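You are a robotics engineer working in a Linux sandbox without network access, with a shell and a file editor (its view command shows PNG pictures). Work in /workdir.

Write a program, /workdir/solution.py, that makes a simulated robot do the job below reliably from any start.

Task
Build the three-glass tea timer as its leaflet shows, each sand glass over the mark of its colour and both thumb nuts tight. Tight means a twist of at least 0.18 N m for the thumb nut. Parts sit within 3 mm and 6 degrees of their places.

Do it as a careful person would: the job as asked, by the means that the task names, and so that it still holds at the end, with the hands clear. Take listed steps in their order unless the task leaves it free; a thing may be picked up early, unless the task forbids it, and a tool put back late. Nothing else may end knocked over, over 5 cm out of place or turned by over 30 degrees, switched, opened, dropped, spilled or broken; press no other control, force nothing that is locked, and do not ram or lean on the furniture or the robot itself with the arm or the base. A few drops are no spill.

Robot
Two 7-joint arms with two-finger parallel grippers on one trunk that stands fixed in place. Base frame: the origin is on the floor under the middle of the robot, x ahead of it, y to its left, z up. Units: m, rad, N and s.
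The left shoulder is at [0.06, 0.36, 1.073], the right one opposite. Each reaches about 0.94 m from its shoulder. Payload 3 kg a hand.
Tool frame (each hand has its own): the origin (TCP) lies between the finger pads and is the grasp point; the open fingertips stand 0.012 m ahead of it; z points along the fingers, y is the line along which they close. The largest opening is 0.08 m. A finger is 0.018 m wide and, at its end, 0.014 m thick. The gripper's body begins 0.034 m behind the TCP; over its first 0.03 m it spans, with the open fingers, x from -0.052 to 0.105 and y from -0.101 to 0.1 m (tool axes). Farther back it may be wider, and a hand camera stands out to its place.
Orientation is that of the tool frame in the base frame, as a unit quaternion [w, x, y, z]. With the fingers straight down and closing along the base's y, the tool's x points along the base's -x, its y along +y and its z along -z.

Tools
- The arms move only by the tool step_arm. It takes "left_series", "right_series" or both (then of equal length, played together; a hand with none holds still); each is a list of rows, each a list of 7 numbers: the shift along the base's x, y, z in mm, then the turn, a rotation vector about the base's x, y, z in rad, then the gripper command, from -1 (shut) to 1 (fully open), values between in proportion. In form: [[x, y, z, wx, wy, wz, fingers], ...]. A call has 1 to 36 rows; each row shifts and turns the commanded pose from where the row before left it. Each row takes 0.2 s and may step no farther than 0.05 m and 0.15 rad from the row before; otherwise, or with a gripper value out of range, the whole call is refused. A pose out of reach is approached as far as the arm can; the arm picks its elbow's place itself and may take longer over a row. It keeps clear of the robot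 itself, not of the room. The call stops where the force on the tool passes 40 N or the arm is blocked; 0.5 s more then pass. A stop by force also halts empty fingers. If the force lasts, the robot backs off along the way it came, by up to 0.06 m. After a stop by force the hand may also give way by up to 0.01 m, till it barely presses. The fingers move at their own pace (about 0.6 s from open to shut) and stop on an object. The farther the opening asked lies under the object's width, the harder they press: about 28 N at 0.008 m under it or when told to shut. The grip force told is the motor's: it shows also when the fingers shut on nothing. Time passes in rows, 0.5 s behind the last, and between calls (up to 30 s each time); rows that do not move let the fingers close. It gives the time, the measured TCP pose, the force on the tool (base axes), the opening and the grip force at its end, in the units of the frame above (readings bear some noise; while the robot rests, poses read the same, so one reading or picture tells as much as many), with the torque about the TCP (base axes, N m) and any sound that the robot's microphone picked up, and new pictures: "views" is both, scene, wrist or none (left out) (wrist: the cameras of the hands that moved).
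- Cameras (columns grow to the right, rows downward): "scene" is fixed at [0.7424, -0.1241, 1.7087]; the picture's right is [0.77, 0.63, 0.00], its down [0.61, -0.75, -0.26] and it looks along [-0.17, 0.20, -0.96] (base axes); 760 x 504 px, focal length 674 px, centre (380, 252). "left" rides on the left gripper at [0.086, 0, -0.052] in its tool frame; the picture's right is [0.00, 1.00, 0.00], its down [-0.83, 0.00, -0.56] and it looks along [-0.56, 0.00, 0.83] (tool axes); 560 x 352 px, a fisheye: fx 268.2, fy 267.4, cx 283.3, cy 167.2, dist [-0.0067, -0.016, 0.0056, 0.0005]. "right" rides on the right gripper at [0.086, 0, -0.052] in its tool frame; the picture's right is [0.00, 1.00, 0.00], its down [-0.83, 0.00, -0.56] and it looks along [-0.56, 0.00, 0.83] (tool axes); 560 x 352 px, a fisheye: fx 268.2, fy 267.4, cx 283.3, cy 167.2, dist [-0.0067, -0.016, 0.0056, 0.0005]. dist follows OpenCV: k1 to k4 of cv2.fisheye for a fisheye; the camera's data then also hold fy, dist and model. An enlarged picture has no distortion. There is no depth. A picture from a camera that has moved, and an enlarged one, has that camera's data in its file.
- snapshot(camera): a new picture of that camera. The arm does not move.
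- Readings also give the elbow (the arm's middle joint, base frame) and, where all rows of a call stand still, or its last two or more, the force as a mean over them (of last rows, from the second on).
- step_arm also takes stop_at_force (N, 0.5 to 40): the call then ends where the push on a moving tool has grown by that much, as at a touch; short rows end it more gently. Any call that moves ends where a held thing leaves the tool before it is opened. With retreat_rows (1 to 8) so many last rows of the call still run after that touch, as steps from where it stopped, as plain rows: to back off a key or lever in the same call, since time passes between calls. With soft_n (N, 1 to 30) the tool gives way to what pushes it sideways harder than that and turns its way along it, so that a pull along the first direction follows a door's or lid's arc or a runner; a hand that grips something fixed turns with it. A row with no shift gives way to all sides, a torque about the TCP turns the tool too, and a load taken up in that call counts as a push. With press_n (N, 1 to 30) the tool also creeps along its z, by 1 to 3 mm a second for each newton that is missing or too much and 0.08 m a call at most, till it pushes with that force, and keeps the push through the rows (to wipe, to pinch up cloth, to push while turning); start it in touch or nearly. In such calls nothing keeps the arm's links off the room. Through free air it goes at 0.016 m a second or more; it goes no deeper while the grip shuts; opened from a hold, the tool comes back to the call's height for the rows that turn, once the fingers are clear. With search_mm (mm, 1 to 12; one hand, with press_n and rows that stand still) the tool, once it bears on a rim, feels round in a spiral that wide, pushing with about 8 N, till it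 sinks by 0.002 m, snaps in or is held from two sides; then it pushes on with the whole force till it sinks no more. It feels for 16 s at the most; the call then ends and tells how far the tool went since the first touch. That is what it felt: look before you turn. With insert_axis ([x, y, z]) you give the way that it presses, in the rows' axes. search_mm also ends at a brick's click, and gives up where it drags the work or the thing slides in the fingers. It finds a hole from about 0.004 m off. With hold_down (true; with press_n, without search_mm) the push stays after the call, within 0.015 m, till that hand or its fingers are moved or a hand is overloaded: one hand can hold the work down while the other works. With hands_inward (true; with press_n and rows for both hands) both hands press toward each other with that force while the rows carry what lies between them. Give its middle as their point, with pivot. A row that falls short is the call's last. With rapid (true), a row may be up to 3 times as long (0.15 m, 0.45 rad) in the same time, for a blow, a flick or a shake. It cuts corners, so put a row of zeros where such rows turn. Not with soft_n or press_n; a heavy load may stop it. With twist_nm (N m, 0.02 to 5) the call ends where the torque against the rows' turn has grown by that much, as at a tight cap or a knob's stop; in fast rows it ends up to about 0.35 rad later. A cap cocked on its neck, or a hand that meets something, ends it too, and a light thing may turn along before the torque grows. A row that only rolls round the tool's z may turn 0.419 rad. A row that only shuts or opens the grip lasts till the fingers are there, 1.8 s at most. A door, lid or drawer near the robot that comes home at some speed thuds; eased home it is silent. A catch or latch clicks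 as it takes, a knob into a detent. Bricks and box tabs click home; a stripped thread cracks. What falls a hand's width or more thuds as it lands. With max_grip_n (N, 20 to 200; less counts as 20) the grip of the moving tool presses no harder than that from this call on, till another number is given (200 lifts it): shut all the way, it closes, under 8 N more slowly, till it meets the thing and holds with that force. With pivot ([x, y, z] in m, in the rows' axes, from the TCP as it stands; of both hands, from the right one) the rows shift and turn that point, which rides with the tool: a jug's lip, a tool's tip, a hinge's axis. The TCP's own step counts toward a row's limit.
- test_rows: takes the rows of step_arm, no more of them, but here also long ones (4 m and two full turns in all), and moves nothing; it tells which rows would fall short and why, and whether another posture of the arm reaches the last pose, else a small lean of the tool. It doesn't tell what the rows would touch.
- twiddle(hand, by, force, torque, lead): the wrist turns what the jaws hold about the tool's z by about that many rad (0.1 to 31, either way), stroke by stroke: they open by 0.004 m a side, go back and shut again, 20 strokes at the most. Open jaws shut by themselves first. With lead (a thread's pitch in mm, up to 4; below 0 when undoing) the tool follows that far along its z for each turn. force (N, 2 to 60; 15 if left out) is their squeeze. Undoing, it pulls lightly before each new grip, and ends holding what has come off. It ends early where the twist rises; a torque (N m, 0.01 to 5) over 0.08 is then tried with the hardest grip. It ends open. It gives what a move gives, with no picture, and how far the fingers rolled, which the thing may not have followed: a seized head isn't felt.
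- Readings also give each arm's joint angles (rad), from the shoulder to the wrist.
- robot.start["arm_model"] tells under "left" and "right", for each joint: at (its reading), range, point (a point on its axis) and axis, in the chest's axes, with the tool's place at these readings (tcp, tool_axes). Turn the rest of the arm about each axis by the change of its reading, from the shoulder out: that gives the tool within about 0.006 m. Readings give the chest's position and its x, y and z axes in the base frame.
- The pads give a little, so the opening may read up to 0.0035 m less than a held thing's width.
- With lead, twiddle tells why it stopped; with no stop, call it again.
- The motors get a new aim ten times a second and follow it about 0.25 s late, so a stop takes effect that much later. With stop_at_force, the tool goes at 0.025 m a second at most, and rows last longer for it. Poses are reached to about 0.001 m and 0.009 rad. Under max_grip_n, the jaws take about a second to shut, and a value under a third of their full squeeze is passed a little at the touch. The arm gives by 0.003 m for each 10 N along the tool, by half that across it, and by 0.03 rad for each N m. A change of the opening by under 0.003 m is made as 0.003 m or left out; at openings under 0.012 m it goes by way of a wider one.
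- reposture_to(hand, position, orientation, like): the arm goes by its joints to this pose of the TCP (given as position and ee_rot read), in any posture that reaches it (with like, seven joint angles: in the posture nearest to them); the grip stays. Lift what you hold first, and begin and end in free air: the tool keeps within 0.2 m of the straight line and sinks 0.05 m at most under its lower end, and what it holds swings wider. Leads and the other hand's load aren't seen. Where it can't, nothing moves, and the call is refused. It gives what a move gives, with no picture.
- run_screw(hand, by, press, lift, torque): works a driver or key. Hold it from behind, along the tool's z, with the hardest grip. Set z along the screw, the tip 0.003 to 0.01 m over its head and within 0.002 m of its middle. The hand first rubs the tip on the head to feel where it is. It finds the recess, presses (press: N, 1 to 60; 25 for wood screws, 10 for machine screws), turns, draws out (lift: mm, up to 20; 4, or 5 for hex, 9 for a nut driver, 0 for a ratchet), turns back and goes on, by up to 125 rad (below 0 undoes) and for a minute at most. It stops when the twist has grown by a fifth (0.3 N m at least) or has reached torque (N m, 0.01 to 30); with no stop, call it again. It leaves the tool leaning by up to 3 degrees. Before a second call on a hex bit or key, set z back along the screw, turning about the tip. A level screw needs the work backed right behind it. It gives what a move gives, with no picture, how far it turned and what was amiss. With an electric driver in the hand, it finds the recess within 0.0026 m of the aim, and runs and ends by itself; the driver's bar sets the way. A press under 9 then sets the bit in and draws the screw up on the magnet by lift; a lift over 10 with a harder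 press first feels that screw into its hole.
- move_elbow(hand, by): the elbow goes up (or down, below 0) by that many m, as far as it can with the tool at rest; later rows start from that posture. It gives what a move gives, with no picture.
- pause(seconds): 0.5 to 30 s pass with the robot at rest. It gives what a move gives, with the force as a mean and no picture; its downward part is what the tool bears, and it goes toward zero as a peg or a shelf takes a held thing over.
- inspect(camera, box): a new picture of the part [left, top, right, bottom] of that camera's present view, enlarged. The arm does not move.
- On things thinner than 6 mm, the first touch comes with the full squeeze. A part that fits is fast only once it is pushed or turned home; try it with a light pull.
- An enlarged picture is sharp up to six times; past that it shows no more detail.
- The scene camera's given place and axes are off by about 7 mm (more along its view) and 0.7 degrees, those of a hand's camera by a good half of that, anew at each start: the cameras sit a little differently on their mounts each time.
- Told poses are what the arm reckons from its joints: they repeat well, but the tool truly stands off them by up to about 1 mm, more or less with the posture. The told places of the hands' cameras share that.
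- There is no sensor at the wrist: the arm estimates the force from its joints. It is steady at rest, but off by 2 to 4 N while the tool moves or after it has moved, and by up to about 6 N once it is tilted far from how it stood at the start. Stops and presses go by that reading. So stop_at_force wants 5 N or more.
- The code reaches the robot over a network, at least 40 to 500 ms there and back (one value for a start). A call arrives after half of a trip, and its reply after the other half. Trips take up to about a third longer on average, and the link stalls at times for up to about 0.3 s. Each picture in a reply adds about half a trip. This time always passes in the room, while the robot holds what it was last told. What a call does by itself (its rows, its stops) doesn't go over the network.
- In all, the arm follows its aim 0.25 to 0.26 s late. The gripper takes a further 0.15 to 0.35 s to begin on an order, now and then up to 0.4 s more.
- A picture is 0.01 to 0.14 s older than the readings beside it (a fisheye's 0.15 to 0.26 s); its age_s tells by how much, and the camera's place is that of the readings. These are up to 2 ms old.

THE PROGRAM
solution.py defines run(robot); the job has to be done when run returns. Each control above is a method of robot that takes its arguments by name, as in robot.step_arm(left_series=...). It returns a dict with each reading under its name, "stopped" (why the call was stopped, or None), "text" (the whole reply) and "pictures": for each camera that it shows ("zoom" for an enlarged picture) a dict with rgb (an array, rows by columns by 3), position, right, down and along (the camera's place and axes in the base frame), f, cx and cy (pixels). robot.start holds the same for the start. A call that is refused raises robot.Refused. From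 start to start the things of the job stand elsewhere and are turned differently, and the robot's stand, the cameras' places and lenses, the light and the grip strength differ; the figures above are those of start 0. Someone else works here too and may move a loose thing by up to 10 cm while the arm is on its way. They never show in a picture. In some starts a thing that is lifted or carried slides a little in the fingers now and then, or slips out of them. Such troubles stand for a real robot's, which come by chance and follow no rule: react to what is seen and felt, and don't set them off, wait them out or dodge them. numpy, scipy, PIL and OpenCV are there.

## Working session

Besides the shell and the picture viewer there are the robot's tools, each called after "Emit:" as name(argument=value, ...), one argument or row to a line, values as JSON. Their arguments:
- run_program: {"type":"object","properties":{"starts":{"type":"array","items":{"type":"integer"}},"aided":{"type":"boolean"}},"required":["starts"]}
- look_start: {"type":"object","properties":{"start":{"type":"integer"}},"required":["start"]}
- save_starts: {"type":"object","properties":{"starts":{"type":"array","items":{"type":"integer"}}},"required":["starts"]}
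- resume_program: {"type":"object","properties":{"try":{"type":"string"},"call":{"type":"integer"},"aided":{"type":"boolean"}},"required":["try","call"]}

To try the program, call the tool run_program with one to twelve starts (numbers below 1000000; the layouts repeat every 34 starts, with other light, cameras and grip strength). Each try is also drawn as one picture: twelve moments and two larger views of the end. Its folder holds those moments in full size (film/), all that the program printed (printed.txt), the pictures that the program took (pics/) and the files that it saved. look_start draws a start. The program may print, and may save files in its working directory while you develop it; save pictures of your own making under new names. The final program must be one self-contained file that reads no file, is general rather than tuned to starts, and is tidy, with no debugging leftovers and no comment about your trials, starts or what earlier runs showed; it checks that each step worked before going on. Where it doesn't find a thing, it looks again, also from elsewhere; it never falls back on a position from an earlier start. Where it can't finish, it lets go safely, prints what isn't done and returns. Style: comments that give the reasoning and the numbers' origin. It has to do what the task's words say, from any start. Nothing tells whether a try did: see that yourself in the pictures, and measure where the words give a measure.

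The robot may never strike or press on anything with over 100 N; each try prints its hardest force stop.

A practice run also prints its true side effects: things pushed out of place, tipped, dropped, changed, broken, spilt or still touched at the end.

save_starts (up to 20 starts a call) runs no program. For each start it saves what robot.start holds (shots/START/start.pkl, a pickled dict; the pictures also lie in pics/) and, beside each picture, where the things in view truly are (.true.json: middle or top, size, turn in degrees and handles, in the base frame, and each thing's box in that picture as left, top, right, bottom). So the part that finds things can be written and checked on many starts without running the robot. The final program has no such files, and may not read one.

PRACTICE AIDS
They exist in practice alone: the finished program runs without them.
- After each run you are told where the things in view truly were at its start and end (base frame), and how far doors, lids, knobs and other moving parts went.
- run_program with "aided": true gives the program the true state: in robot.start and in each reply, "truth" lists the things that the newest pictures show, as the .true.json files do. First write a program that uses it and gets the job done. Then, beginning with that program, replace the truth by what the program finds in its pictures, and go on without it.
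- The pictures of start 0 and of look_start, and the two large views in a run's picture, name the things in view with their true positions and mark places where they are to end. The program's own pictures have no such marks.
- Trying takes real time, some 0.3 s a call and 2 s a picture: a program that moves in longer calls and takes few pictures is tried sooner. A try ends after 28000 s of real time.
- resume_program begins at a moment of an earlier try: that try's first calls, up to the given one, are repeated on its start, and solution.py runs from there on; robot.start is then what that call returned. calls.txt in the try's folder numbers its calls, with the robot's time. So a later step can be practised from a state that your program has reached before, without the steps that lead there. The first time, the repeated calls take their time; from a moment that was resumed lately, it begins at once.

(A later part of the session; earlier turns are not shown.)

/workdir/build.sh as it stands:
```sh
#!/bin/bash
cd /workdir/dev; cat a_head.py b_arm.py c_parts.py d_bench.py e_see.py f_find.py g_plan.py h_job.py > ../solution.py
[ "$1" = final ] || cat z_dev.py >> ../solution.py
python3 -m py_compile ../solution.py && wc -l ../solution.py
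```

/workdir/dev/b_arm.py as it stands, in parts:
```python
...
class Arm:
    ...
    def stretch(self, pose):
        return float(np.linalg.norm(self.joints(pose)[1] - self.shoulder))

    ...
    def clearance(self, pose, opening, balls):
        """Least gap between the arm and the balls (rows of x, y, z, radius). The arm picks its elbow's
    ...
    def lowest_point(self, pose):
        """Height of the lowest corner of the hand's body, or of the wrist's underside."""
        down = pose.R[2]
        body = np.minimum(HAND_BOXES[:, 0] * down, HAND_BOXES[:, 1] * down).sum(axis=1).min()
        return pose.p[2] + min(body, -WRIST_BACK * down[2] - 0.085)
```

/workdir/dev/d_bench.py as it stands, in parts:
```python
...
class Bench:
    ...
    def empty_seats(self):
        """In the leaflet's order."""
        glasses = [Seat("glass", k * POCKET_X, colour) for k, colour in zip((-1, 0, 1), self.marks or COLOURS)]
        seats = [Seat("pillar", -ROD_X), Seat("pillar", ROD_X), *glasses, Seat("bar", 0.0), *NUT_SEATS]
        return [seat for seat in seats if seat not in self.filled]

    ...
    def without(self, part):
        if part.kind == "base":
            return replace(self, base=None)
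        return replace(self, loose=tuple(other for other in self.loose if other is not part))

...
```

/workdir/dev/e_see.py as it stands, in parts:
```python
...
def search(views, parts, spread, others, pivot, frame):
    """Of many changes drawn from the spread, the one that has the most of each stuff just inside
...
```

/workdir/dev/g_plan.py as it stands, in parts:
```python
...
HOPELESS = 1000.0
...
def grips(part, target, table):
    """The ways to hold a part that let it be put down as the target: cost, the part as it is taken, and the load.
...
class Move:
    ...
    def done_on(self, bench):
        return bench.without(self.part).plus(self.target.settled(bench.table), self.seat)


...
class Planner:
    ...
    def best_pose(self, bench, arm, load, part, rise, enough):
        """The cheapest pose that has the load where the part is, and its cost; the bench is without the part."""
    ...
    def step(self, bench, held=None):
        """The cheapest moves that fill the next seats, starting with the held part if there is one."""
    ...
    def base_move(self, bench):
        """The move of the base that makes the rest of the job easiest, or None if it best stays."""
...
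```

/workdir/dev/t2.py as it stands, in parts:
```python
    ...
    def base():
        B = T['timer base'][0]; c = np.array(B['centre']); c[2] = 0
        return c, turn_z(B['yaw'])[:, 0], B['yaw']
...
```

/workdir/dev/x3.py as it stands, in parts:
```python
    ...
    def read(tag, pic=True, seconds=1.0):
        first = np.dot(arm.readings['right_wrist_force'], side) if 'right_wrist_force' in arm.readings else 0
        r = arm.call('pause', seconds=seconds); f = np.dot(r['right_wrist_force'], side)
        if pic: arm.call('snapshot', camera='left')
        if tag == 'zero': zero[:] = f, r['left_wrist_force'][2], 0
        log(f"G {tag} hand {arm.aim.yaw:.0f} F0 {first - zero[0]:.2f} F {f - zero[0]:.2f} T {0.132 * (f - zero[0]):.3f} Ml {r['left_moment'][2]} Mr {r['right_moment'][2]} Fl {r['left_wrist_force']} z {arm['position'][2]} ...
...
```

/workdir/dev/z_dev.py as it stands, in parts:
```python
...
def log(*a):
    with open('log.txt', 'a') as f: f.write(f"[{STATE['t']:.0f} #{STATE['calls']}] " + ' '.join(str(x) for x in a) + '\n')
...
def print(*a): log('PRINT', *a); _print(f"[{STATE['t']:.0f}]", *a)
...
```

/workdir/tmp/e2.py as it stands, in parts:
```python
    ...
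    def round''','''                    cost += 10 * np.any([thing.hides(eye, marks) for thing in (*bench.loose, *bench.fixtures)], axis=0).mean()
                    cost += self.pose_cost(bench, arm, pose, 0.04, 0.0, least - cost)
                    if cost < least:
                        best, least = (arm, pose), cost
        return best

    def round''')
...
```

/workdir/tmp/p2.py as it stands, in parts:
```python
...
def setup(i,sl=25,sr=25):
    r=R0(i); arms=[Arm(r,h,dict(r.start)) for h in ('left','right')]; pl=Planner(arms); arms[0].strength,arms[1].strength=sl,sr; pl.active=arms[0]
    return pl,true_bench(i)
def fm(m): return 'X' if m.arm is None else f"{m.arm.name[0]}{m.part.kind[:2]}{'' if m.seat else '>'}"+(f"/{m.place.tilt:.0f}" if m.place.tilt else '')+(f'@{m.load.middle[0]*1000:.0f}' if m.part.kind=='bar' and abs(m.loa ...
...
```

```bash
cd /workdir; pkill -f p2.py; tail -1 tmp/p2_a.txt; cat > tmp/h4.py <<'E'
__name__='x'; exec(open('/workdir/tmp/p2.py').read())
for i in (24,32,11,19,14,31,23):
    pl,b=setup(i); print(i,'base',b.base.p[:2],round(b.base.yaw),[(p.name,p.p[:2].round(2).tolist()) for p in b.loose],[(f.p[:2].round(2),round(f.yaw)) for f in b.fixtures if f.kind=='leaflet'])
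E
python3 tmp/h4.py; grep -h "> pick" runs/023_start24/log.txt | cut -c1-200
```

```text
33 102s lba>(0.63,0.10,150) lpi rpi rgl rgl rgl rba rnu rnu | l:0.7w210t45 | [l -40,0,30]l:1.9w270t45  4s
24 base [ 0.65  -0.017] 175 [('green glass', [0.45, -0.09]), ('red glass', [0.39, -0.09]), ('pillar', [0.74, 0.07]), ('pillar', [0.81, 0.09]), ('bar', [0.33, 0.03]), ('nut', [0.57, 0.14]), ('nut', [0.64, 0.18])] [(array([0.55, 0.23]), 4)]
32 base [0.635 0.066] -53 [('green glass', [0.51, -0.05]), ('yellow glass', [0.38, -0.05]), ('red glass', [0.44, -0.05]), ('pillar', [0.82, -0.02]), ('pillar', [0.88, 0.01]), ('bar', [0.45, 0.15]), ('nut', [0.74, 0.2]), ('nut', [0.69, 0.21])] [(array([0.76, 0.27]), 3)]
11 base [0.64  0.082] -154 [('green glass', [0.46, -0.06]), ('yellow glass', [0.33, -0.08]), ('red glass', [0.39, -0.07]), ('pillar', [0.68, -0.1]), ('pillar', [0.76, -0.1]), ('bar', [0.42, 0.12]), ('nut', [0.55, -0.09]), ('nut', [0.85, 0.07])] [(array([0.55, 0.2 ]), 3)]
19 base [0.674 0.089] -122 [('green glass', [0.54, -0.08]), ('yellow glass', [0.4, -0.08]), ('red glass', [0.47, -0.08]), ('pillar', [0.78, -0.08]), ('pillar', [0.85, -0.08]), ('bar', [0.45, 0.11]), ('nut', [0.84, 0.04]), ('nut', [0.72, -0.04])] [(array([0.65, 0.24]), 1)]
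14 base [0.734 0.105] -30 [('green glass', [0.58, -0.08]), ('yellow glass', [0.44, -0.07]), ('red glass', [0.51, -0.07]), ('pillar', [0.75, -0.09]), ('pillar', [0.82, -0.08]), ('bar', [0.5, 0.04]), ('nut', [0.9, -0.12]), ('nut', [0.74, -0.01])] [(array([0.7 , 0.23]), -5)]
31 base [0.607 0.066] -39 [('green glass', [0.5, -0.06]), ('yellow glass', [0.37, -0.08]), ('red glass', [0.43, -0.07]), ('pillar', [0.75, -0.1]), ('pillar', [0.82, -0.1]), ('bar', [0.41, 0.04]), ('nut', [0.67, -0.07]), ('nut', [0.88, -0.1])] [(array([0.53, 0.25]), -14)]
23 base [0.372 0.096] -168 [('green glass', [0.55, -0.09]), ('yellow glass', [0.41, -0.09]), ('red glass', [0.48, -0.09]), ('pillar', [0.69, 0.0]), ('pillar', [0.76, -0.01]), ('bar', [0.35, -0.01]), ('nut', [0.6, 0.01]), ('nut', [0.83, -0.05])] [(array([0.65, 0.19]), 4)]
[97 #59] > pick left pillar [0.7442 0.0636 0.7873] lean 0 -> Seat(kind='pillar', x=0.064, colour='') tilt 0>0 yaw 30>-35 cost 0.2
[156 #85] > pick left pillar [0.8101 0.0881 0.7873] lean 0 -> Seat(kind='pillar', x=-0.064, colour='') tilt 12>12 yaw -15>-36 cost 0.7
[210 #119] > pick left red glass [ 0.3863 -0.0926  0.7878] lean 0 -> Seat(kind='glass', x=-0.032, colour='red') tilt 0>0 yaw -45>-36 cost 0.2
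[250 #142] > pick left yellow glass [ 0.3192 -0.0893  0.7878] lean 0 -> Seat(kind='glass', x=0.0, colour='yellow') tilt 0>0 yaw -60>-21 cost 0.1
[295 #170] > pick left green glass [ 0.4529 -0.0926  0.7878] lean 0 -> Seat(kind='glass', x=0.032, colour='green') tilt 0>0 yaw -45>-21 cost 0.2
[337 #198] > pick left bar [0.3322 0.0293 0.7513] lean 0 -> Seat(kind='bar', x=0.0, colour='') tilt 0>0 yaw 5>-6 cost 0.3
[438 #266] > pick left nut [0.6418 0.1769 0.7383] lean 0 -> Seat(kind='nut', x=-0.064, colour='') tilt 0>0 yaw 75>55 cost 0.3
[492 #299] > pick left nut [0.5765 0.1387 0.7383] lean 0 -> Seat(kind='nut', x=0.064, colour='') tilt 0>0 yaw -60>59 cost 0.2
```

```bash
cd /workdir; cat > tmp/h5.py <<'E'
__name__='x'; exec(open('/workdir/tmp/p2.py').read())
for i in (19,11,31):
    pl,b=setup(i)
    m=pl.base_move(b)
    if m: b=m.done_on(b)
    while b.empty_seats():
        m=pl.step(b)[0]
        if m.cost>3 and not m.seat:
            rest=b.without(m.part); print(i,fm(m),m.pick,m.place)
            for a in pl.arms:
              for cost,taken,load in grips(m.part,m.target,b.table):
                c,p=pl.best_pose(rest,a,load,taken,0.05,HOPELESS); c2,p2=pl.best_pose(rest,a,load,m.target,0.05,HOPELESS)
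                if p: print('  ',a.name,f'grip {cost:.1f} tilt {p.tilt:.0f} pick {c:.1f} yaw {p.yaw:.0f} str {a.stretch(p):.3f} clr {a.clearance(p,0.042,rest.balls):.3f} low {a.lowest_point(p)-b.table:.3f}', f'place {c2:.1f} yaw {p2.yaw:.0f} clr {a.clearance(p2,0.042,rest.balls):.3f} low {a.lowest_point(p2)-b.table:.3f}' if p2 else 'X')
        b=m.done_on(b); pl.active=m.arm
E
python3 tmp/h5.py
```

```text
19 lnu>/28:5.0 Pose(p=array([0.843 , 0.041 , 0.7468]), yaw=np.float64(-63.0), tilt=np.float64(28.0)) Pose(p=array([0.632 , 0.108 , 0.7468]), yaw=np.float64(-75.0), tilt=np.float64(28.0))
   left grip 1.4 tilt 28 pick 1.8 yaw -63 str 0.712 clr 0.009 low 0.014 place 0.2 yaw -75 clr 0.010 low 0.014
11 lnu>/20:7.2 Pose(p=array([0.85  , 0.074 , 0.7464]), yaw=np.float64(-35.0), tilt=np.float64(20.0)) Pose(p=array([0.368 , 0.024 , 0.7464]), yaw=np.float64(-120.0), tilt=np.float64(20.0))
   left grip 0.7 tilt 20 pick 4.7 yaw -35 str 0.707 clr 0.001 low 0.025 place 0.1 yaw -120 clr 0.022 low 0.025
   left grip 1.4 tilt 28 pick 4.7 yaw -50 str 0.699 clr 0.000 low 0.014 place 0.2 yaw -120 clr 0.011 low 0.014
31 rnu>/28:5.4 Pose(p=array([ 0.882 , -0.097 ,  0.7468]), yaw=np.float64(33.00000000000001), tilt=np.float64(28.0)) Pose(p=array([ 0.608 , -0.06  ,  0.7468]), yaw=np.float64(90.0), tilt=np.float64(28.0))
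   right grip 0.9 tilt -28 pick 3.5 yaw 198 str 0.712 clr 0.003 low 0.031 place 0.1 yaw -60 clr 0.028 low 0.031
   right grip 1.4 tilt 28 pick 2.3 yaw 33 str 0.715 clr 0.005 low 0.014 place 0.2 yaw 90 clr 0.022 low 0.014
```

```bash
cd /workdir; ./build.sh
```

```text
2299 ../solution.py
```

Emit:
run_program(
  starts=[15,4,3,9,20,1,19,24,29,30,11,32],
  aided=true,
)

```text
start 15: the program ran to its end; ended at 1702 s after 959 calls; force stops 4, the hardest at 40 N; side effects: none; picture: runs/026_start15/film.png
truly, at the start (base frame, m): timer base middle [0.779, 0.162, 0.793], turned 2.0 degrees; green sand glass middle [0.502, -0.029, 0.787], turned -5.0 degrees; yellow sand glass middle [0.371, -0.019, 0.787], turned -5.0 degrees; red sand glass middle [0.437, -0.024, 0.787], turned -5.0 degrees; timer pillar middle [0.703, 0.038, 0.787], turned 20.0 degrees; timer pillar middle [0.769, 0.061, 0.787], turned 20.0 degrees; timer top bar middle [0.401, 0.169, 0.751], turned -3.0 degrees; thumb nut middle [0.783, -0.037, 0.738], turned 149.0 degrees; thumb nut middle [0.581, -0.046, 0.738], turned 0.0 degrees; leaflet middle [0.651, 0.403, 0.863], turned 15.0 degrees; sand glass rack middle [0.437, -0.024, 0.738], turned -5.0 degrees; ribbed rest middle [0.401, 0.169, 0.738], turned -3.0 degrees; peg board middle [0.736, 0.05, 0.747], turned 20.0 degrees
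truly, at the end (base frame, m): timer base middle [0.595, 0.063, 0.793], turned 64.0 degrees; green sand glass middle [0.58, 0.034, 0.793], turned -62.0 degrees; yellow sand glass middle [0.595, 0.063, 0.793], turned -92.0 degrees; red sand glass middle [0.609, 0.092, 0.793], turned -61.0 degrees; timer pillar middle [0.622, 0.12, 0.793], turned 4.0 degrees; timer pillar middle [0.567, 0.006, 0.793], turned -18.0 degrees; timer top bar middle [0.595, 0.064, 0.843], turned -116.0 degrees; thumb nut middle [0.623, 0.121, 0.861], turned 49.0 degrees; thumb nut middle [0.567, 0.005, 0.856], turned 42.0 degrees; peg board middle [0.736, 0.05, 0.747], turned 20.0 degrees; sand glass rack middle [0.437, -0.024, 0.738], turned -5.0 degrees; ribbed rest middle [0.401, 0.169, 0.738], turned -3.0 degrees; leaflet middle [0.651, 0.403, 0.863], turned 15.0 degrees; small tea syrup bottle middle [0.97, 0.102, 0.79], turned 0.0 degrees; small mint syrup bottle middle [1.05, 0.142, 0.79], turned 0.0 degrees; small hibiscus syrup bottle middle [1.05, 0.012, 0.79], turned 0.0 degrees
[1702]      ~^^^^^^^^^^^^^^^
  File "solution.py", line 2249, in g
    log('>', name, show(self, *a)); return f(self, *a, **k)
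                                           ~^^^^^^^^^^^^^^^
  File "solution.py", line 2100, in tighten
    arm.set_opening(HANDLING["nut"].opening)
    ~~~~~~~~~~~~~~~^^^^^^^^^^^^^^^^^^^^^^^^^
  File "solution.py", line 305, in set_opening
    self.call("step_arm", **{f"{self.name}_series": [[0.0] * 6 + [self.fingers]]})
    ~~~~~~~~~^^^^^^^^^^^^^^^^^^^^^^^^^^^^^^^^^^^^^^^^^^^^^^^^^^^^^^^^^^^^^^^^^^^^^
  File "solution.py", line 2192, in call
    if STATE['t'] > CAP: raise TimeoutError('dev cap')
                         ^^^^^^^^^^^^^^^^^^^^^^^^^^^^^
TimeoutError: dev cap

start 4: the program ran to its end; ended at 1702 s after 1095 calls; force stops 7, the hardest at 40 N; side effects: none; picture: runs/026_start4/film.png
truly, at the start (base frame, m): timer base middle [0.673, 0.046, 0.793], turned 148.0 degrees; green sand glass middle [0.577, -0.077, 0.787], turned 2.0 degrees; yellow sand glass middle [0.445, -0.082, 0.787], turned 2.0 degrees; red sand glass middle [0.511, -0.079, 0.787], turned 2.0 degrees; timer pillar middle [0.816, -0.046, 0.787], turned -22.0 degrees; timer pillar middle [0.881, -0.072, 0.787], turned -22.0 degrees; timer top bar middle [0.434, 0.078, 0.751], turned -25.0 degrees; thumb nut middle [0.635, -0.095, 0.738], turned -98.0 degrees; thumb nut middle [0.7, -0.107, 0.738], turned -44.0 degrees; leaflet middle [0.621, 0.341, 0.863], turned -1.0 degrees; ribbed rest middle [0.434, 0.078, 0.738], turned -25.0 degrees; sand glass rack middle [0.511, -0.079, 0.738], turned 2.0 degrees; peg board middle [0.849, -0.059, 0.747], turned -22.0 degrees
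truly, at the end (base frame, m): timer base middle [0.621, 0.045, 0.793], turned 81.0 degrees; green sand glass middle [0.615, 0.014, 0.793], turned -53.0 degrees; yellow sand glass middle [0.621, 0.045, 0.793], turned -54.0 degrees; red sand glass middle [0.627, 0.077, 0.793], turned -69.0 degrees; timer pillar middle [0.611, -0.019, 0.793], turned -59.0 degrees; timer pillar middle [0.631, 0.108, 0.793], turned -165.0 degrees; timer top bar middle [0.621, 0.045, 0.843], turned -99.0 degrees; thumb nut middle [0.611, -0.019, 0.86], turned 154.0 degrees; thumb nut middle [0.631, 0.108, 0.856], turned -66.0 degrees; sand glass rack middle [0.511, -0.079, 0.738], turned 2.0 degrees; leaflet middle [0.621, 0.341, 0.863], turned -1.0 degrees; ribbed rest middle [0.434, 0.078, 0.738], turned -25.0 degrees; peg board middle [0.849, -0.06, 0.747], turned -22.0 degrees; small tea syrup bottle middle [1.02, 0.052, 0.79], turned 0.0 degrees; small mint syrup bottle middle [1.1, 0.092, 0.79], turned 0.0 degrees
[193] Looking again: the pillar is not in the fingers.
[1702]      ~^^^^^^^^^^^^^^^
  File "solution.py", line 2249, in g
    log('>', name, show(self, *a)); return f(self, *a, **k)
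                                           ~^^^^^^^^^^^^^^^
  File "solution.py", line 2100, in tighten
    arm.set_opening(HANDLING["nut"].opening)
    ~~~~~~~~~~~~~~~^^^^^^^^^^^^^^^^^^^^^^^^^
  File "solution.py", line 305, in set_opening
    self.call("step_arm", **{f"{self.name}_series": [[0.0] * 6 + [self.fingers]]})
    ~~~~~~~~~^^^^^^^^^^^^^^^^^^^^^^^^^^^^^^^^^^^^^^^^^^^^^^^^^^^^^^^^^^^^^^^^^^^^^
  File "solution.py", line 2192, in call
    if STATE['t'] > CAP: raise TimeoutError('dev cap')
                         ^^^^^^^^^^^^^^^^^^^^^^^^^^^^^
TimeoutError: dev cap

start 3: the program ran to its end; ended at 1323 s after 964 calls; force stops 6, the hardest at 40 N; side effects: none; picture: runs/026_start3/film.png
truly, at the start (base frame, m): timer base middle [0.44, 0.155, 0.793], turned 3.0 degrees; green sand glass middle [0.466, -0.075, 0.787], turned -2.0 degrees; yellow sand glass middle [0.334, -0.07, 0.787], turned -2.0 degrees; red sand glass middle [0.4, -0.072, 0.787], turned -2.0 degrees; timer pillar middle [0.726, 0.07, 0.787], turned -18.0 degrees; timer pillar middle [0.793, 0.048, 0.787], turned -18.0 degrees; timer top bar middle [0.344, 0.045, 0.751], turned -22.0 degrees; thumb nut middle [0.405, -0.139, 0.738], turned 33.0 degrees; thumb nut middle [0.626, -0.011, 0.738], turned -174.0 degrees; leaflet middle [0.649, 0.319, 0.863], turned -2.0 degrees; sand glass rack middle [0.4, -0.072, 0.738], turned -2.0 degrees; ribbed rest middle [0.344, 0.045, 0.738], turned -22.0 degrees
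truly, at the end (base frame, m): timer base middle [0.461, 0.111, 0.793], turned 128.0 degrees; green sand glass middle [0.481, 0.085, 0.793], turned 125.0 degrees; yellow sand glass middle [0.462, 0.11, 0.793], turned 129.0 degrees; red sand glass middle [0.442, 0.136, 0.793], turned 97.0 degrees; timer pillar middle [0.5, 0.06, 0.793], turned 107.0 degrees; timer pillar middle [0.422, 0.161, 0.793], turned 141.0 degrees; timer top bar middle [0.461, 0.11, 0.843], turned 128.0 degrees; thumb nut middle [0.5, 0.06, 0.856], turned 168.0 degrees; thumb nut middle [0.422, 0.161, 0.856], turned 31.0 degrees
[168] Looking again: the pillar is not in the fingers.
[1323] The timer is built; its nuts bore 0.23 and 0.28 N m.

start 9: the program ran to its end; ended at 1162 s after 757 calls; force stops 1, the hardest at 40 N; side effects: none; picture: runs/026_start9/film.png
truly, at the start (base frame, m): timer base middle [0.638, 0.107, 0.793], turned 171.0 degrees; green sand glass middle [0.464, -0.086, 0.787], turned -5.0 degrees; yellow sand glass middle [0.333, -0.074, 0.787], turned -5.0 degrees; red sand glass middle [0.398, -0.08, 0.787], turned -5.0 degrees; timer pillar middle [0.677, -0.02, 0.787], turned 31.0 degrees; timer pillar middle [0.737, 0.017, 0.787], turned 31.0 degrees; timer top bar middle [0.343, 0.067, 0.751], turned -28.0 degrees; thumb nut middle [0.543, -0.075, 0.738], turned 105.0 degrees; thumb nut middle [0.818, -0.044, 0.738], turned 60.0 degrees; leaflet middle [0.541, 0.326, 0.863], turned 5.0 degrees; sand glass rack middle [0.398, -0.08, 0.738], turned -5.0 degrees; peg board middle [0.707, -0.001, 0.747], turned 31.0 degrees; ribbed rest middle [0.343, 0.067, 0.738], turned -28.0 degrees
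truly, at the end (base frame, m): timer base middle [0.63, 0.12, 0.793], turned -81.0 degrees; green sand glass middle [0.625, 0.151, 0.793], turned 123.0 degrees; yellow sand glass middle [0.63, 0.12, 0.793], turned 138.0 degrees; red sand glass middle [0.635, 0.088, 0.793], turned 121.0 degrees; timer pillar middle [0.64, 0.057, 0.793], turned 84.0 degrees; timer pillar middle [0.62, 0.184, 0.793], turned 147.0 degrees; timer top bar middle [0.63, 0.12, 0.843], turned 99.0 degrees; thumb nut middle [0.62, 0.183, 0.856], turned -166.0 degrees; thumb nut middle [0.641, 0.057, 0.856], turned -51.0 degrees; leaflet middle [0.541, 0.326, 0.863], turned 5.0 degrees
[1162] The timer is built; its nuts bore 0.22 and 0.24 N m.

start 20: the program ran to its end; ended at 1289 s after 884 calls; force stops 0; side effects: none; picture: runs/026_start20/film.png
truly, at the start (base frame, m): timer base middle [0.632, -0.047, 0.793], turned 99.0 degrees; green sand glass middle [0.479, -0.086, 0.787], turned -5.0 degrees; yellow sand glass middle [0.347, -0.075, 0.787], turned -5.0 degrees; red sand glass middle [0.413, -0.081, 0.787], turned -5.0 degrees; timer pillar middle [0.762, -0.062, 0.787], turned 23.0 degrees; timer pillar middle [0.827, -0.034, 0.787], turned 23.0 degrees; timer top bar middle [0.393, 0.005, 0.751], turned -10.0 degrees; thumb nut middle [0.544, 0.011, 0.738], turned -171.0 degrees; thumb nut middle [0.619, 0.078, 0.738], turned -51.0 degrees; leaflet middle [0.547, 0.258, 0.863], turned 13.0 degrees; ribbed rest middle [0.393, 0.005, 0.738], turned -10.0 degrees; sand glass rack middle [0.413, -0.081, 0.738], turned -5.0 degrees
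truly, at the end (base frame, m): timer base middle [0.58, -0.016, 0.793], turned 46.0 degrees; green sand glass middle [0.557, -0.039, 0.793], turned -3.0 degrees; yellow sand glass middle [0.58, -0.016, 0.793], turned -18.0 degrees; red sand glass middle [0.602, 0.007, 0.793], turned -18.0 degrees; timer pillar middle [0.535, -0.062, 0.793], turned -37.0 degrees; timer pillar middle [0.625, 0.03, 0.793], turned -21.0 degrees; timer top bar middle [0.58, -0.016, 0.843], turned 46.0 degrees; thumb nut middle [0.624, 0.03, 0.856], turned -80.0 degrees; thumb nut middle [0.535, -0.062, 0.856], turned -22.0 degrees
[940] Looking again: the timer is not where it was.
[1289] The timer is built; its nuts bore 0.21 and 0.25 N m.

start 1: the program ran to its end; ended at 1599 s after 1158 calls; force stops 2, the hardest at 40 N; side effects: none; picture: runs/026_start1/film.png
truly, at the start (base frame, m): timer base middle [0.779, 0.166, 0.793], turned 178.0 degrees; green sand glass middle [0.498, -0.02, 0.787], turned -4.0 degrees; yellow sand glass middle [0.367, -0.012, 0.787], turned -4.0 degrees; red sand glass middle [0.432, -0.016, 0.787], turned -4.0 degrees; timer pillar middle [0.734, 0.037, 0.787], turned -4.0 degrees; timer pillar middle [0.804, 0.032, 0.787], turned -4.0 degrees; timer top bar middle [0.44, 0.169, 0.751], turned 20.0 degrees; thumb nut middle [0.58, -0.016, 0.738], turned -99.0 degrees; thumb nut middle [0.513, 0.087, 0.738], turned 154.0 degrees; leaflet middle [0.62, 0.366, 0.863], turned -7.0 degrees; peg board middle [0.769, 0.035, 0.747], turned -4.0 degrees; ribbed rest middle [0.44, 0.169, 0.738], turned 20.0 degrees; sand glass rack middle [0.432, -0.016, 0.738], turned -4.0 degrees
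truly, at the end (base frame, m): timer base middle [0.642, 0.074, 0.793], turned -69.0 degrees; green sand glass middle [0.63, 0.104, 0.793], turned 47.0 degrees; yellow sand glass middle [0.642, 0.074, 0.793], turned 55.0 degrees; red sand glass middle [0.654, 0.044, 0.793], turned 8.0 degrees; timer pillar middle [0.664, 0.015, 0.793], turned 45.0 degrees; timer pillar middle [0.619, 0.134, 0.793], turned 32.0 degrees; timer top bar middle [0.641, 0.074, 0.843], turned 111.0 degrees; thumb nut middle [0.664, 0.014, 0.856], turned 19.0 degrees; thumb nut middle [0.619, 0.134, 0.856], turned -158.0 degrees
[156] Looking again: the pillar is not in the fingers.
[369] Looking again: the yellow glass is not in the fingers.
[1294] Looking again: the nut has not come down on the bar.
[1599] The timer is built; its nuts bore 0.19 and 0.23 N m.

start 19: the program ran to its end; ended at 1080 s after 621 calls; force stops 0; side effects: none; picture: runs/026_start19/film.png
truly, at the start (base frame, m): timer base middle [0.674, 0.089, 0.793], turned -122.0 degrees; green sand glass middle [0.536, -0.085, 0.787], turned -2.0 degrees; yellow sand glass middle [0.404, -0.08, 0.787], turned -2.0 degrees; red sand glass middle [0.47, -0.082, 0.787], turned -2.0 degrees; timer pillar middle [0.781, -0.084, 0.787], turned 3.0 degrees; timer pillar middle [0.851, -0.08, 0.787], turned 3.0 degrees; timer top bar middle [0.453, 0.11, 0.751], turned -18.0 degrees; thumb nut middle [0.843, 0.041, 0.738], turned -33.0 degrees; thumb nut middle [0.718, -0.042, 0.738], turned 62.0 degrees; ribbed rest middle [0.453, 0.11, 0.738], turned -18.0 degrees; leaflet middle [0.645, 0.333, 0.863], turned 1.0 degrees; sand glass rack middle [0.47, -0.082, 0.738], turned -2.0 degrees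; peg board middle [0.816, -0.082, 0.747], turned 3.0 degrees
truly, at the end (base frame, m): timer base middle [0.621, -0.027, 0.793], turned -67.0 degrees; green sand glass middle [0.608, 0.001, 0.793], turned 69.0 degrees; yellow sand glass middle [0.621, -0.028, 0.793], turned 53.0 degrees; red sand glass middle [0.633, -0.057, 0.793], turned -67.0 degrees; timer pillar middle [0.646, -0.086, 0.793], turned 11.0 degrees; timer pillar middle [0.596, 0.031, 0.793], turned -3.0 degrees; timer top bar middle [0.621, -0.027, 0.843], turned 113.0 degrees; thumb nut middle [0.596, 0.032, 0.856], turned -118.0 degrees; thumb nut middle [0.646, -0.086, 0.856], turned -31.0 degrees
[1080] The timer is built; its nuts bore 0.27 and 0.24 N m.

start 24: the program ran to its end; ended at 972 s after 601 calls; force stops 0; side effects: none; picture: runs/026_start24/film.png
truly, at the start (base frame, m): timer base middle [0.65, -0.017, 0.793], turned 175.0 degrees; green sand glass middle [0.453, -0.092, 0.787], turned -2.0 degrees; red sand glass middle [0.387, -0.089, 0.787], turned -2.0 degrees; timer pillar middle [0.744, 0.066, 0.787], turned 21.0 degrees; timer pillar middle [0.809, 0.091, 0.787], turned 21.0 degrees; timer top bar middle [0.332, 0.031, 0.751], turned 6.0 degrees; thumb nut middle [0.575, 0.141, 0.738], turned 58.0 degrees; thumb nut middle [0.64, 0.178, 0.738], turned 17.0 degrees; leaflet middle [0.54, 0.325, 0.863], turned 4.0 degrees; sand glass rack middle [0.387, -0.089, 0.738], turned -2.0 degrees; peg board middle [0.777, 0.079, 0.747], turned 21.0 degrees; ribbed rest middle [0.332, 0.031, 0.738], turned 6.0 degrees; small tea syrup bottle middle [0.92, 0.052, 0.79], turned 0.0 degrees
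truly, at the end (base frame, m): timer base middle [0.66, -0.02, 0.793], turned 109.0 degrees; green sand glass middle [0.67, -0.05, 0.793], turned -42.0 degrees; yellow sand glass middle [0.659, -0.02, 0.793], turned -26.0 degrees; red sand glass middle [0.649, 0.011, 0.793], turned -57.0 degrees; timer pillar middle [0.681, -0.081, 0.793], turned -109.0 degrees; timer pillar middle [0.639, 0.041, 0.793], turned -66.0 degrees; timer top bar middle [0.66, -0.019, 0.843], turned -71.0 degrees; thumb nut middle [0.68, -0.08, 0.856], turned 0.0 degrees; thumb nut middle [0.639, 0.041, 0.856], turned 180.0 degrees; leaflet middle [0.54, 0.325, 0.863], turned 4.0 degrees
[972] The timer is built; its nuts bore 0.24 and 0.26 N m.

start 29: the program ran to its end; ended at 964 s after 629 calls; force stops 0; side effects: none; picture: runs/026_start29/film.png
truly, at the start (base frame, m): timer base middle [0.624, 0.072, 0.793], turned -89.0 degrees; green sand glass middle [0.567, -0.106, 0.787], turned 0.0 degrees; yellow sand glass middle [0.435, -0.107, 0.787], turned 0.0 degrees; red sand glass middle [0.501, -0.107, 0.787], turned 0.0 degrees; timer pillar middle [0.807, 0.068, 0.787], turned 8.0 degrees; timer pillar middle [0.877, 0.077, 0.787], turned 8.0 degrees; timer top bar middle [0.477, 0.085, 0.751], turned 20.0 degrees; thumb nut middle [0.693, -0.084, 0.738], turned 144.0 degrees; thumb nut middle [0.624, -0.095, 0.738], turned 5.0 degrees; sand glass rack middle [0.501, -0.107, 0.738], turned 0.0 degrees; ribbed rest middle [0.477, 0.085, 0.738], turned 20.0 degrees; leaflet middle [0.754, 0.346, 0.863], turned -12.0 degrees
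truly, at the end (base frame, m): timer base middle [0.628, 0.069, 0.793], turned -100.0 degrees; green sand glass middle [0.634, 0.1, 0.793], turned -40.0 degrees; yellow sand glass middle [0.629, 0.069, 0.793], turned -71.0 degrees; red sand glass middle [0.623, 0.037, 0.793], turned -41.0 degrees; timer pillar middle [0.617, 0.006, 0.793], turned -1.0 degrees; timer pillar middle [0.64, 0.131, 0.793], turned 179.0 degrees; timer top bar middle [0.629, 0.069, 0.843], turned -100.0 degrees; thumb nut middle [0.64, 0.132, 0.856], turned -116.0 degrees; thumb nut middle [0.617, 0.006, 0.856], turned 63.0 degrees
[964] The timer is built; its nuts bore 0.27 and 0.23 N m.

start 30: the program ran to its end; ended at 1473 s after 832 calls; force stops 0; side effects: none; picture: runs/026_start30/film.png
truly, at the start (base frame, m): timer base middle [0.614, 0.056, 0.793], turned 103.0 degrees; green sand glass middle [0.574, -0.079, 0.787], turned -1.0 degrees; yellow sand glass middle [0.442, -0.076, 0.787], turned -1.0 degrees; red sand glass middle [0.508, -0.077, 0.787], turned -1.0 degrees; timer pillar middle [0.778, -0.012, 0.787], turned -32.0 degrees; timer pillar middle [0.837, -0.05, 0.787], turned -32.0 degrees; timer top bar middle [0.335, 0.097, 0.751], turned -19.0 degrees; thumb nut middle [0.746, -0.121, 0.738], turned 165.0 degrees; thumb nut middle [0.772, 0.104, 0.738], turned 122.0 degrees; leaflet middle [0.533, 0.316, 0.863], turned -17.0 degrees; sand glass rack middle [0.508, -0.077, 0.738], turned -1.0 degrees; ribbed rest middle [0.335, 0.097, 0.738], turned -19.0 degrees
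truly, at the end (base frame, m): timer base middle [0.604, 0.085, 0.793], turned -59.0 degrees; green sand glass middle [0.588, 0.112, 0.793], turned -106.0 degrees; yellow sand glass middle [0.604, 0.084, 0.793], turned -104.0 degrees; red sand glass middle [0.62, 0.057, 0.793], turned -120.0 degrees; timer pillar middle [0.571, 0.14, 0.793], turned 163.0 degrees; timer pillar middle [0.638, 0.03, 0.793], turned 175.0 degrees; timer top bar middle [0.604, 0.084, 0.843], turned -58.0 degrees; thumb nut middle [0.638, 0.03, 0.856], turned 112.0 degrees; thumb nut middle [0.571, 0.139, 0.856], turned -68.0 degrees; leaflet middle [0.533, 0.316, 0.863], turned -17.0 degrees
[1473] The timer is built; its nuts bore 0.24 and 0.28 N m.

start 11: the program ran to its end; ended at 1470 s after 940 calls; force stops 0; side effects: none; picture: runs/026_start11/film.png
truly, at the start (base frame, m): timer base middle [0.64, 0.082, 0.793], turned -154.0 degrees; green sand glass middle [0.458, -0.061, 0.787], turned 6.0 degrees; yellow sand glass middle [0.327, -0.075, 0.787], turned 6.0 degrees; red sand glass middle [0.393, -0.068, 0.787], turned 6.0 degrees; timer pillar middle [0.685, -0.103, 0.787], turned -1.0 degrees; timer pillar middle [0.755, -0.104, 0.787], turned -1.0 degrees; timer top bar middle [0.418, 0.119, 0.751], turned -18.0 degrees; thumb nut middle [0.55, -0.089, 0.738], turned -7.0 degrees; thumb nut middle [0.85, 0.074, 0.738], turned -140.0 degrees; leaflet middle [0.543, 0.293, 0.863], turned 3.0 degrees; peg board middle [0.72, -0.104, 0.747], turned -1.0 degrees; ribbed rest middle [0.418, 0.119, 0.738], turned -18.0 degrees; sand glass rack middle [0.393, -0.068, 0.738], turned 6.0 degrees
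truly, at the end (base frame, m): timer base middle [0.562, 0.054, 0.793], turned -77.0 degrees; green sand glass middle [0.555, 0.086, 0.793], turned 64.0 degrees; yellow sand glass middle [0.562, 0.054, 0.793], turned 51.0 degrees; red sand glass middle [0.569, 0.022, 0.793], turned 33.0 degrees; timer pillar middle [0.547, 0.116, 0.793], turned 42.0 degrees; timer pillar middle [0.576, -0.008, 0.793], turned 42.0 degrees; timer top bar middle [0.562, 0.054, 0.843], turned 104.0 degrees; thumb nut middle [0.576, -0.008, 0.856], turned -12.0 degrees; thumb nut middle [0.547, 0.116, 0.856], turned 147.0 degrees
[1470] The timer is built; its nuts bore 0.22 and 0.24 N m.

start 32: the program ran to its end; ended at 1430 s after 1023 calls; force stops 1, the hardest at 40 N; side effects: none; picture: runs/026_start32/film.png
truly, at the start (base frame, m): timer base middle [0.635, 0.066, 0.793], turned -53.0 degrees; green sand glass middle [0.508, -0.049, 0.787], turned 1.0 degrees; yellow sand glass middle [0.376, -0.053, 0.787], turned 1.0 degrees; red sand glass middle [0.442, -0.051, 0.787], turned 1.0 degrees; timer pillar middle [0.82, -0.022, 0.787], turned 27.0 degrees; timer pillar middle [0.883, 0.01, 0.787], turned 27.0 degrees; timer top bar middle [0.447, 0.146, 0.751], turned -17.0 degrees; thumb nut middle [0.744, 0.195, 0.738], turned 111.0 degrees; thumb nut middle [0.689, 0.207, 0.738], turned -166.0 degrees; sand glass rack middle [0.442, -0.051, 0.738], turned 1.0 degrees; leaflet middle [0.757, 0.371, 0.863], turned 3.0 degrees; ribbed rest middle [0.447, 0.146, 0.738], turned -17.0 degrees
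truly, at the end (base frame, m): timer base middle [0.66, 0.06, 0.793], turned -73.0 degrees; green sand glass middle [0.651, 0.09, 0.793], turned -13.0 degrees; yellow sand glass middle [0.66, 0.06, 0.793], turned -41.0 degrees; red sand glass middle [0.669, 0.029, 0.793], turned -12.0 degrees; timer pillar middle [0.678, -0.001, 0.793], turned 17.0 degrees; timer pillar middle [0.641, 0.121, 0.793], turned -165.0 degrees; timer top bar middle [0.66, 0.06, 0.843], turned -72.0 degrees; thumb nut middle [0.678, -0.001, 0.856], turned 62.0 degrees; thumb nut middle [0.641, 0.122, 0.856], turned 69.0 degrees
[1430] The timer is built; its nuts bore 0.24 and 0.26 N m.
```

```bash
cd /workdir; cat > tmp/g3.py <<'E'
import re,sys
wrap=lambda a:(a+180)%360-180
for f in sys.argv[1:]:
    L=open(f+'/log.txt').read().splitlines()
    print('==',f,[re.search(r'\(\[(.*?)\]',l).group(1) for l in L if '] take_stock' in l][:1]); last=None; out=[]; d=''; tot=0; stop=''
    for l in L:
        m=re.search(r'rel (-?[\d.]+) nz ([\d.]+) byaw (-?[\d.]+)',l)
        if '> screw_home' in l:
            if out: print('  ',' '.join(out))
            out=[re.search(r"'(\w+) cost",l).group(1)[0]+re.search(r"', (-?)0.064",l).group(1)]; tot=0
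        if 'see_timer' in l and 'fit' in l:
            v=[float(x) for x in re.search(r' d \[(.*?)\]',l).group(1).split()]; d=(v[0]**2+v[1]**2)**.5
            if out and d>3: out.append(f'<{d:.0f}>')
        if 'passed its limit' in l: stop='#'
        if 'left the tool' in l: stop='^'
        if '] stroke' in l and m:
            a=re.search(r'stroke (\d+) P(\d+) T (-?[\d.]+) slack ([\d.]+)',l); r=float(m.group(1)); g=l.split(' g ')[1].split()[0]; ang=int(a.group(1)); t=-wrap(r-last+ang)+ang
            if ang==30 and float(a.group(4))==0: tot+=t; out.append(f"{'p' if a.group(2)!='0' else ''}{t:.0f}:{100*float(a.group(3)):.0f}{stop}")
            elif abs(t-ang)>12 or stop: out.append(f'[{t:.0f}/{ang}{stop}]')
            stop=''
        if m: last=float(m.group(1))
        if '] tighten' in l and out: out.append(f'= {tot:.0f} g{g}'); print('  ',' '.join(out)); out=[]
        if 'PRINT Look' in l and out: out.append('!'+re.sub(r'.*again: ','',l)[:32]+f' = {tot:.0f} g{g}'); print('  ',' '.join(out)); out=[]
    print('  ',' '.join(out))
E
python3 tmp/g3.py runs/026_start*; grep -h -E "elbow|leant|other arm" runs/026_start*/log.txt | cut -c1-160 | head -30
```

```text
== runs/026_start1 ['20.3, 22.9']
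   r- [271/270^] 28:11 18:15 21:19 5:22 2:18 p5:19 p2:13 p1:-4# p0:18 p1:19 p1:11 p1:13 p1:-10# p0:15 = 86 g28.8
   l 31:0 30:0 30:-2 30:0 30:0 p31:-2 p30:-3 p31:-1 p30:0 p30:-4 p30:-2 p31:-0 p30:-0 p31:0 !the nut has not come down on the = 425 g29.1
   l 30:0 30:-0 30:0 30:-1 30:0 p23:0 p9:1 p16:20 <3> p14:23 p5:23 = 217 g28.7
   
== runs/026_start11 ['25.1, 28.6']
   r- 30:8 13:6 23:18 6:16 5:14 p0:8 p1:11 p9:12 <3> p3:20 <3> p1:22 p4:8 p2:12 p3:25 p2:19 = 102 g36.4
   l <3> <4> 27:13 25:14 3:12 6:14 3:19 p2:20 p1:20 p2:13 p0:24 <3> p0:4 <3> p1:6 p4:21 p0:25 <4> = 74 g36.7
   
== runs/026_start15 ['16.2, 13.5']
   r- 23:2 14:10 3:10 2:4 8:9 p9:13 p5:12 p1:8# p1:6 p2:8 <4> p-1:1 p1:0 p0:0 p0:11 = 68 g20.9
   r- 1:7 <5> 1:7 1:16 0:14 1:19 p1:14 p1:6 p0:0 p0:-4# p0:0 p1:8 p0:7# <5> p1:-5 p-1:-4 = 7 g21.0
   r- 1:-0 <4> 0:11 1:15 1:6 0:8 p0:2 p1:10 p1:8 p0:0# p0:7
== runs/026_start19 ['23.6, 23.4']
   l 29:14 29:24 10:19 7:27 = 75 g29.9
   r- <4> 29:11 28:27 24:27 = 81 g29.8
   
== runs/026_start20 ['17.4, 17.2']
   l- <3> 27:19 23:18 7:19 3:14 2:19 p2:24 p1:13 p1:15 <4> p1:21 <4> p2:20 p-1:-1 <5> p0:0 <16> p1:-2 p0:-2 <4> <6> = 69 g22.0
   r <4> 24:11 <4> 23:8 9:16 2:20 1:3 p4:25 p1:7 p2:12 p10:28 = 76 g22.0
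   
== runs/026_start24 ['31.5, 29.6']
   l- 29:11 29:25 26:24 = 84 g40.1
   r 25:8 28:20 24:26 0:33 = 77 g39.6
   
== runs/026_start29 ['26.2, 25.6']
   r 28:12 28:26 11:23 = 67 g33.2
   l- <3> 30:7 26:14 22:19 15:20 2:27 p2:31 = 97 g32.8
   
== runs/026_start3 ['18.5, 14.6']
   l- [152/150^] 30:16 11:19 21:17 7:16 3:21 p3:15 p1:10 p1:-1# p2:14 p5:18# p5:17 p2:10# p1:24# p3:22 <3> = 95 g24.3
   l 29:16 16:16 6:8 20:14 0:9 p3:20 p1:28 p7:31 = 82 g24.6
   
== runs/026_start30 ['15.5, 13.8']
   l- 29:13 <3> 8:10 3:18 11:10 6:14 p6:20 p3:28 p4:22 <3> p-1:24 <3> = 69 g20.0
   l 25:15 10:16 5:6 3:16 1:18 p1:21 p1:19 p7:20 p10:17 p5:28 p0:2 p1:30 = 69 g19.9
   
== runs/026_start32 ['27.8, 27.7']
   l- 28:17 27:11 19:24 0:0# 7:24 = 81 g36.2
   r <5> <4> 28:10 27:15 13:14 0:13 0:0 <8> p-1:0 <4> <4> p1:1 <5> <5> p-1:-2 <4> <3> p1:0 <3> <4> p0:-2 <4> <9> p0:-2 <4> <4> p-1:-9 <4> <4> p1:-1 <3> <3> p0:-4 = 68 g36.1
   r <3> 0:-1 <3> <6> 0:0 <6> -1:-2 0:-2 <3> <5> 1:-1 <4> p0:-2 p0:-5 <4> p0:-1 <3> p0:-2 <4> p0:0 <12> p0:-5 <14> p6:14 p1:8 p16:22 = 23 g35.9
   r 2:21 <4> 2:21 2:30 2:19 3:26 = 11 g35.4
   
== runs/026_start4 ['15.2, 15.6']
   l- [255/255^] 29:17 10:10 13:14 9:15 1:8 p3:15 p0:0# p1:0 p2:12# p4:15 p0:3 p-1:11 p2:11 <4> p0:18 <4> = 73 g19.5
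   l- 0:14 <5> 2:18 1:12 1:11 1:11 p0:2# p0:11 <5> p0:-1 p0:0 p0:-3 p0:6 p0:17# p1:12 <3> p0:2 <5> = 6 g20.3
   l- 2:9 <3> 1:12 1:12 1:5 2:14 p0:19 p1:13 p0:0# <4> p2:19 p2:18 p1:14# p2:21 <3> p1:18# p0:0 = 16 g19.9
   r
== runs/026_start9 ['17.9, 18.4']
   r- 23:6 26:14 2:20 11:14 9:11 p0:0# p4:30 p4:22 = 79 g22.8
   l <5> 28:10 11:11 24:21 6:20 3:21 p1:32 p1:24 = 74 g23.2
   
[547 #295]    elbow left [0.3422, 0.4089, 1.2311] [0.6063, 0.1304, 0.7761] -45 20
[373 #229]    elbow left [0.3669, 0.4341, 1.1578] [0.7447, 0.1963, 0.7947] -53 0
[431 #262]    elbow left [0.336, 0.494, 1.184] [0.6891, 0.2066, 0.8418] -209 0
[468 #287]    elbow left [0.3349, 0.4931, 1.1899] [0.5966, 0.1125, 0.8677] 65 0
[483 #297]    elbow left [0.1769, 0.494, 1.3471] [0.5698, 0.1838, 1.2669] -160 0
[483 #297]    text the left forearm leant on something, up to 65 N
[485 #298]    text the left forearm leant on something, up to 87 N
[497 #304]    elbow left [0.1691, 0.497, 1.3491] [0.5614, 0.2204, 1.1487] -125 0
[497 #304]    text the left forearm leant on something, up to 16 N
[504 #305]    text the left forearm leant on something, up to 24 N
[521 #319]    elbow left [0.3311, 0.4871, 1.2048] [0.5954, 0.1143, 0.8691] 65 0
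[536 #330]    elbow left [0.3299, 0.4878, 1.2039] [0.596, 0.1149, 0.869] 65 0
[551 #341]    elbow left [0.3311, 0.4892, 1.202] [0.5952, 0.1152, 0.8677] 65 0
[564 #349]    elbow left [0.3309, 0.488, 1.203] [0.5954, 0.1157, 0.8676] 65 0
[580 #360]    elbow left [0.3308, 0.4899, 1.2011] [0.5949, 0.1158, 0.8665] 65 0
[595 #371]    elbow left [0.3311, 0.4898, 1.2] [0.5956, 0.1162, 0.8669] 65 0
[611 #382]    elbow left [0.332, 0.4912, 1.1981] [0.5966, 0.1169, 0.8652] 65 0
[626 #393]    elbow left [0.332, 0.4908, 1.198] [0.596, 0.1176, 0.8652] 65 0
[642 #404]    elbow left [0.3269, 0.4779, 1.2199] [0.5966, 0.1174, 0.8641] 65 0
[653 #415]    elbow left [0.323, 0.467, 1.2349] [0.5962, 0.1178, 0.8647] -40 0
[664 #426]    elbow left [0.3221, 0.4671, 1.236] [0.5959, 0.1172, 0.8641] -40 0
[673 #434]    elbow left [0.322, 0.4679, 1.235] [0.5958, 0.1182, 0.8645] -40 0
[692 #453]    elbow left [0.323, 0.469, 1.2341] [0.596, 0.1183, 0.864] -40 0
```

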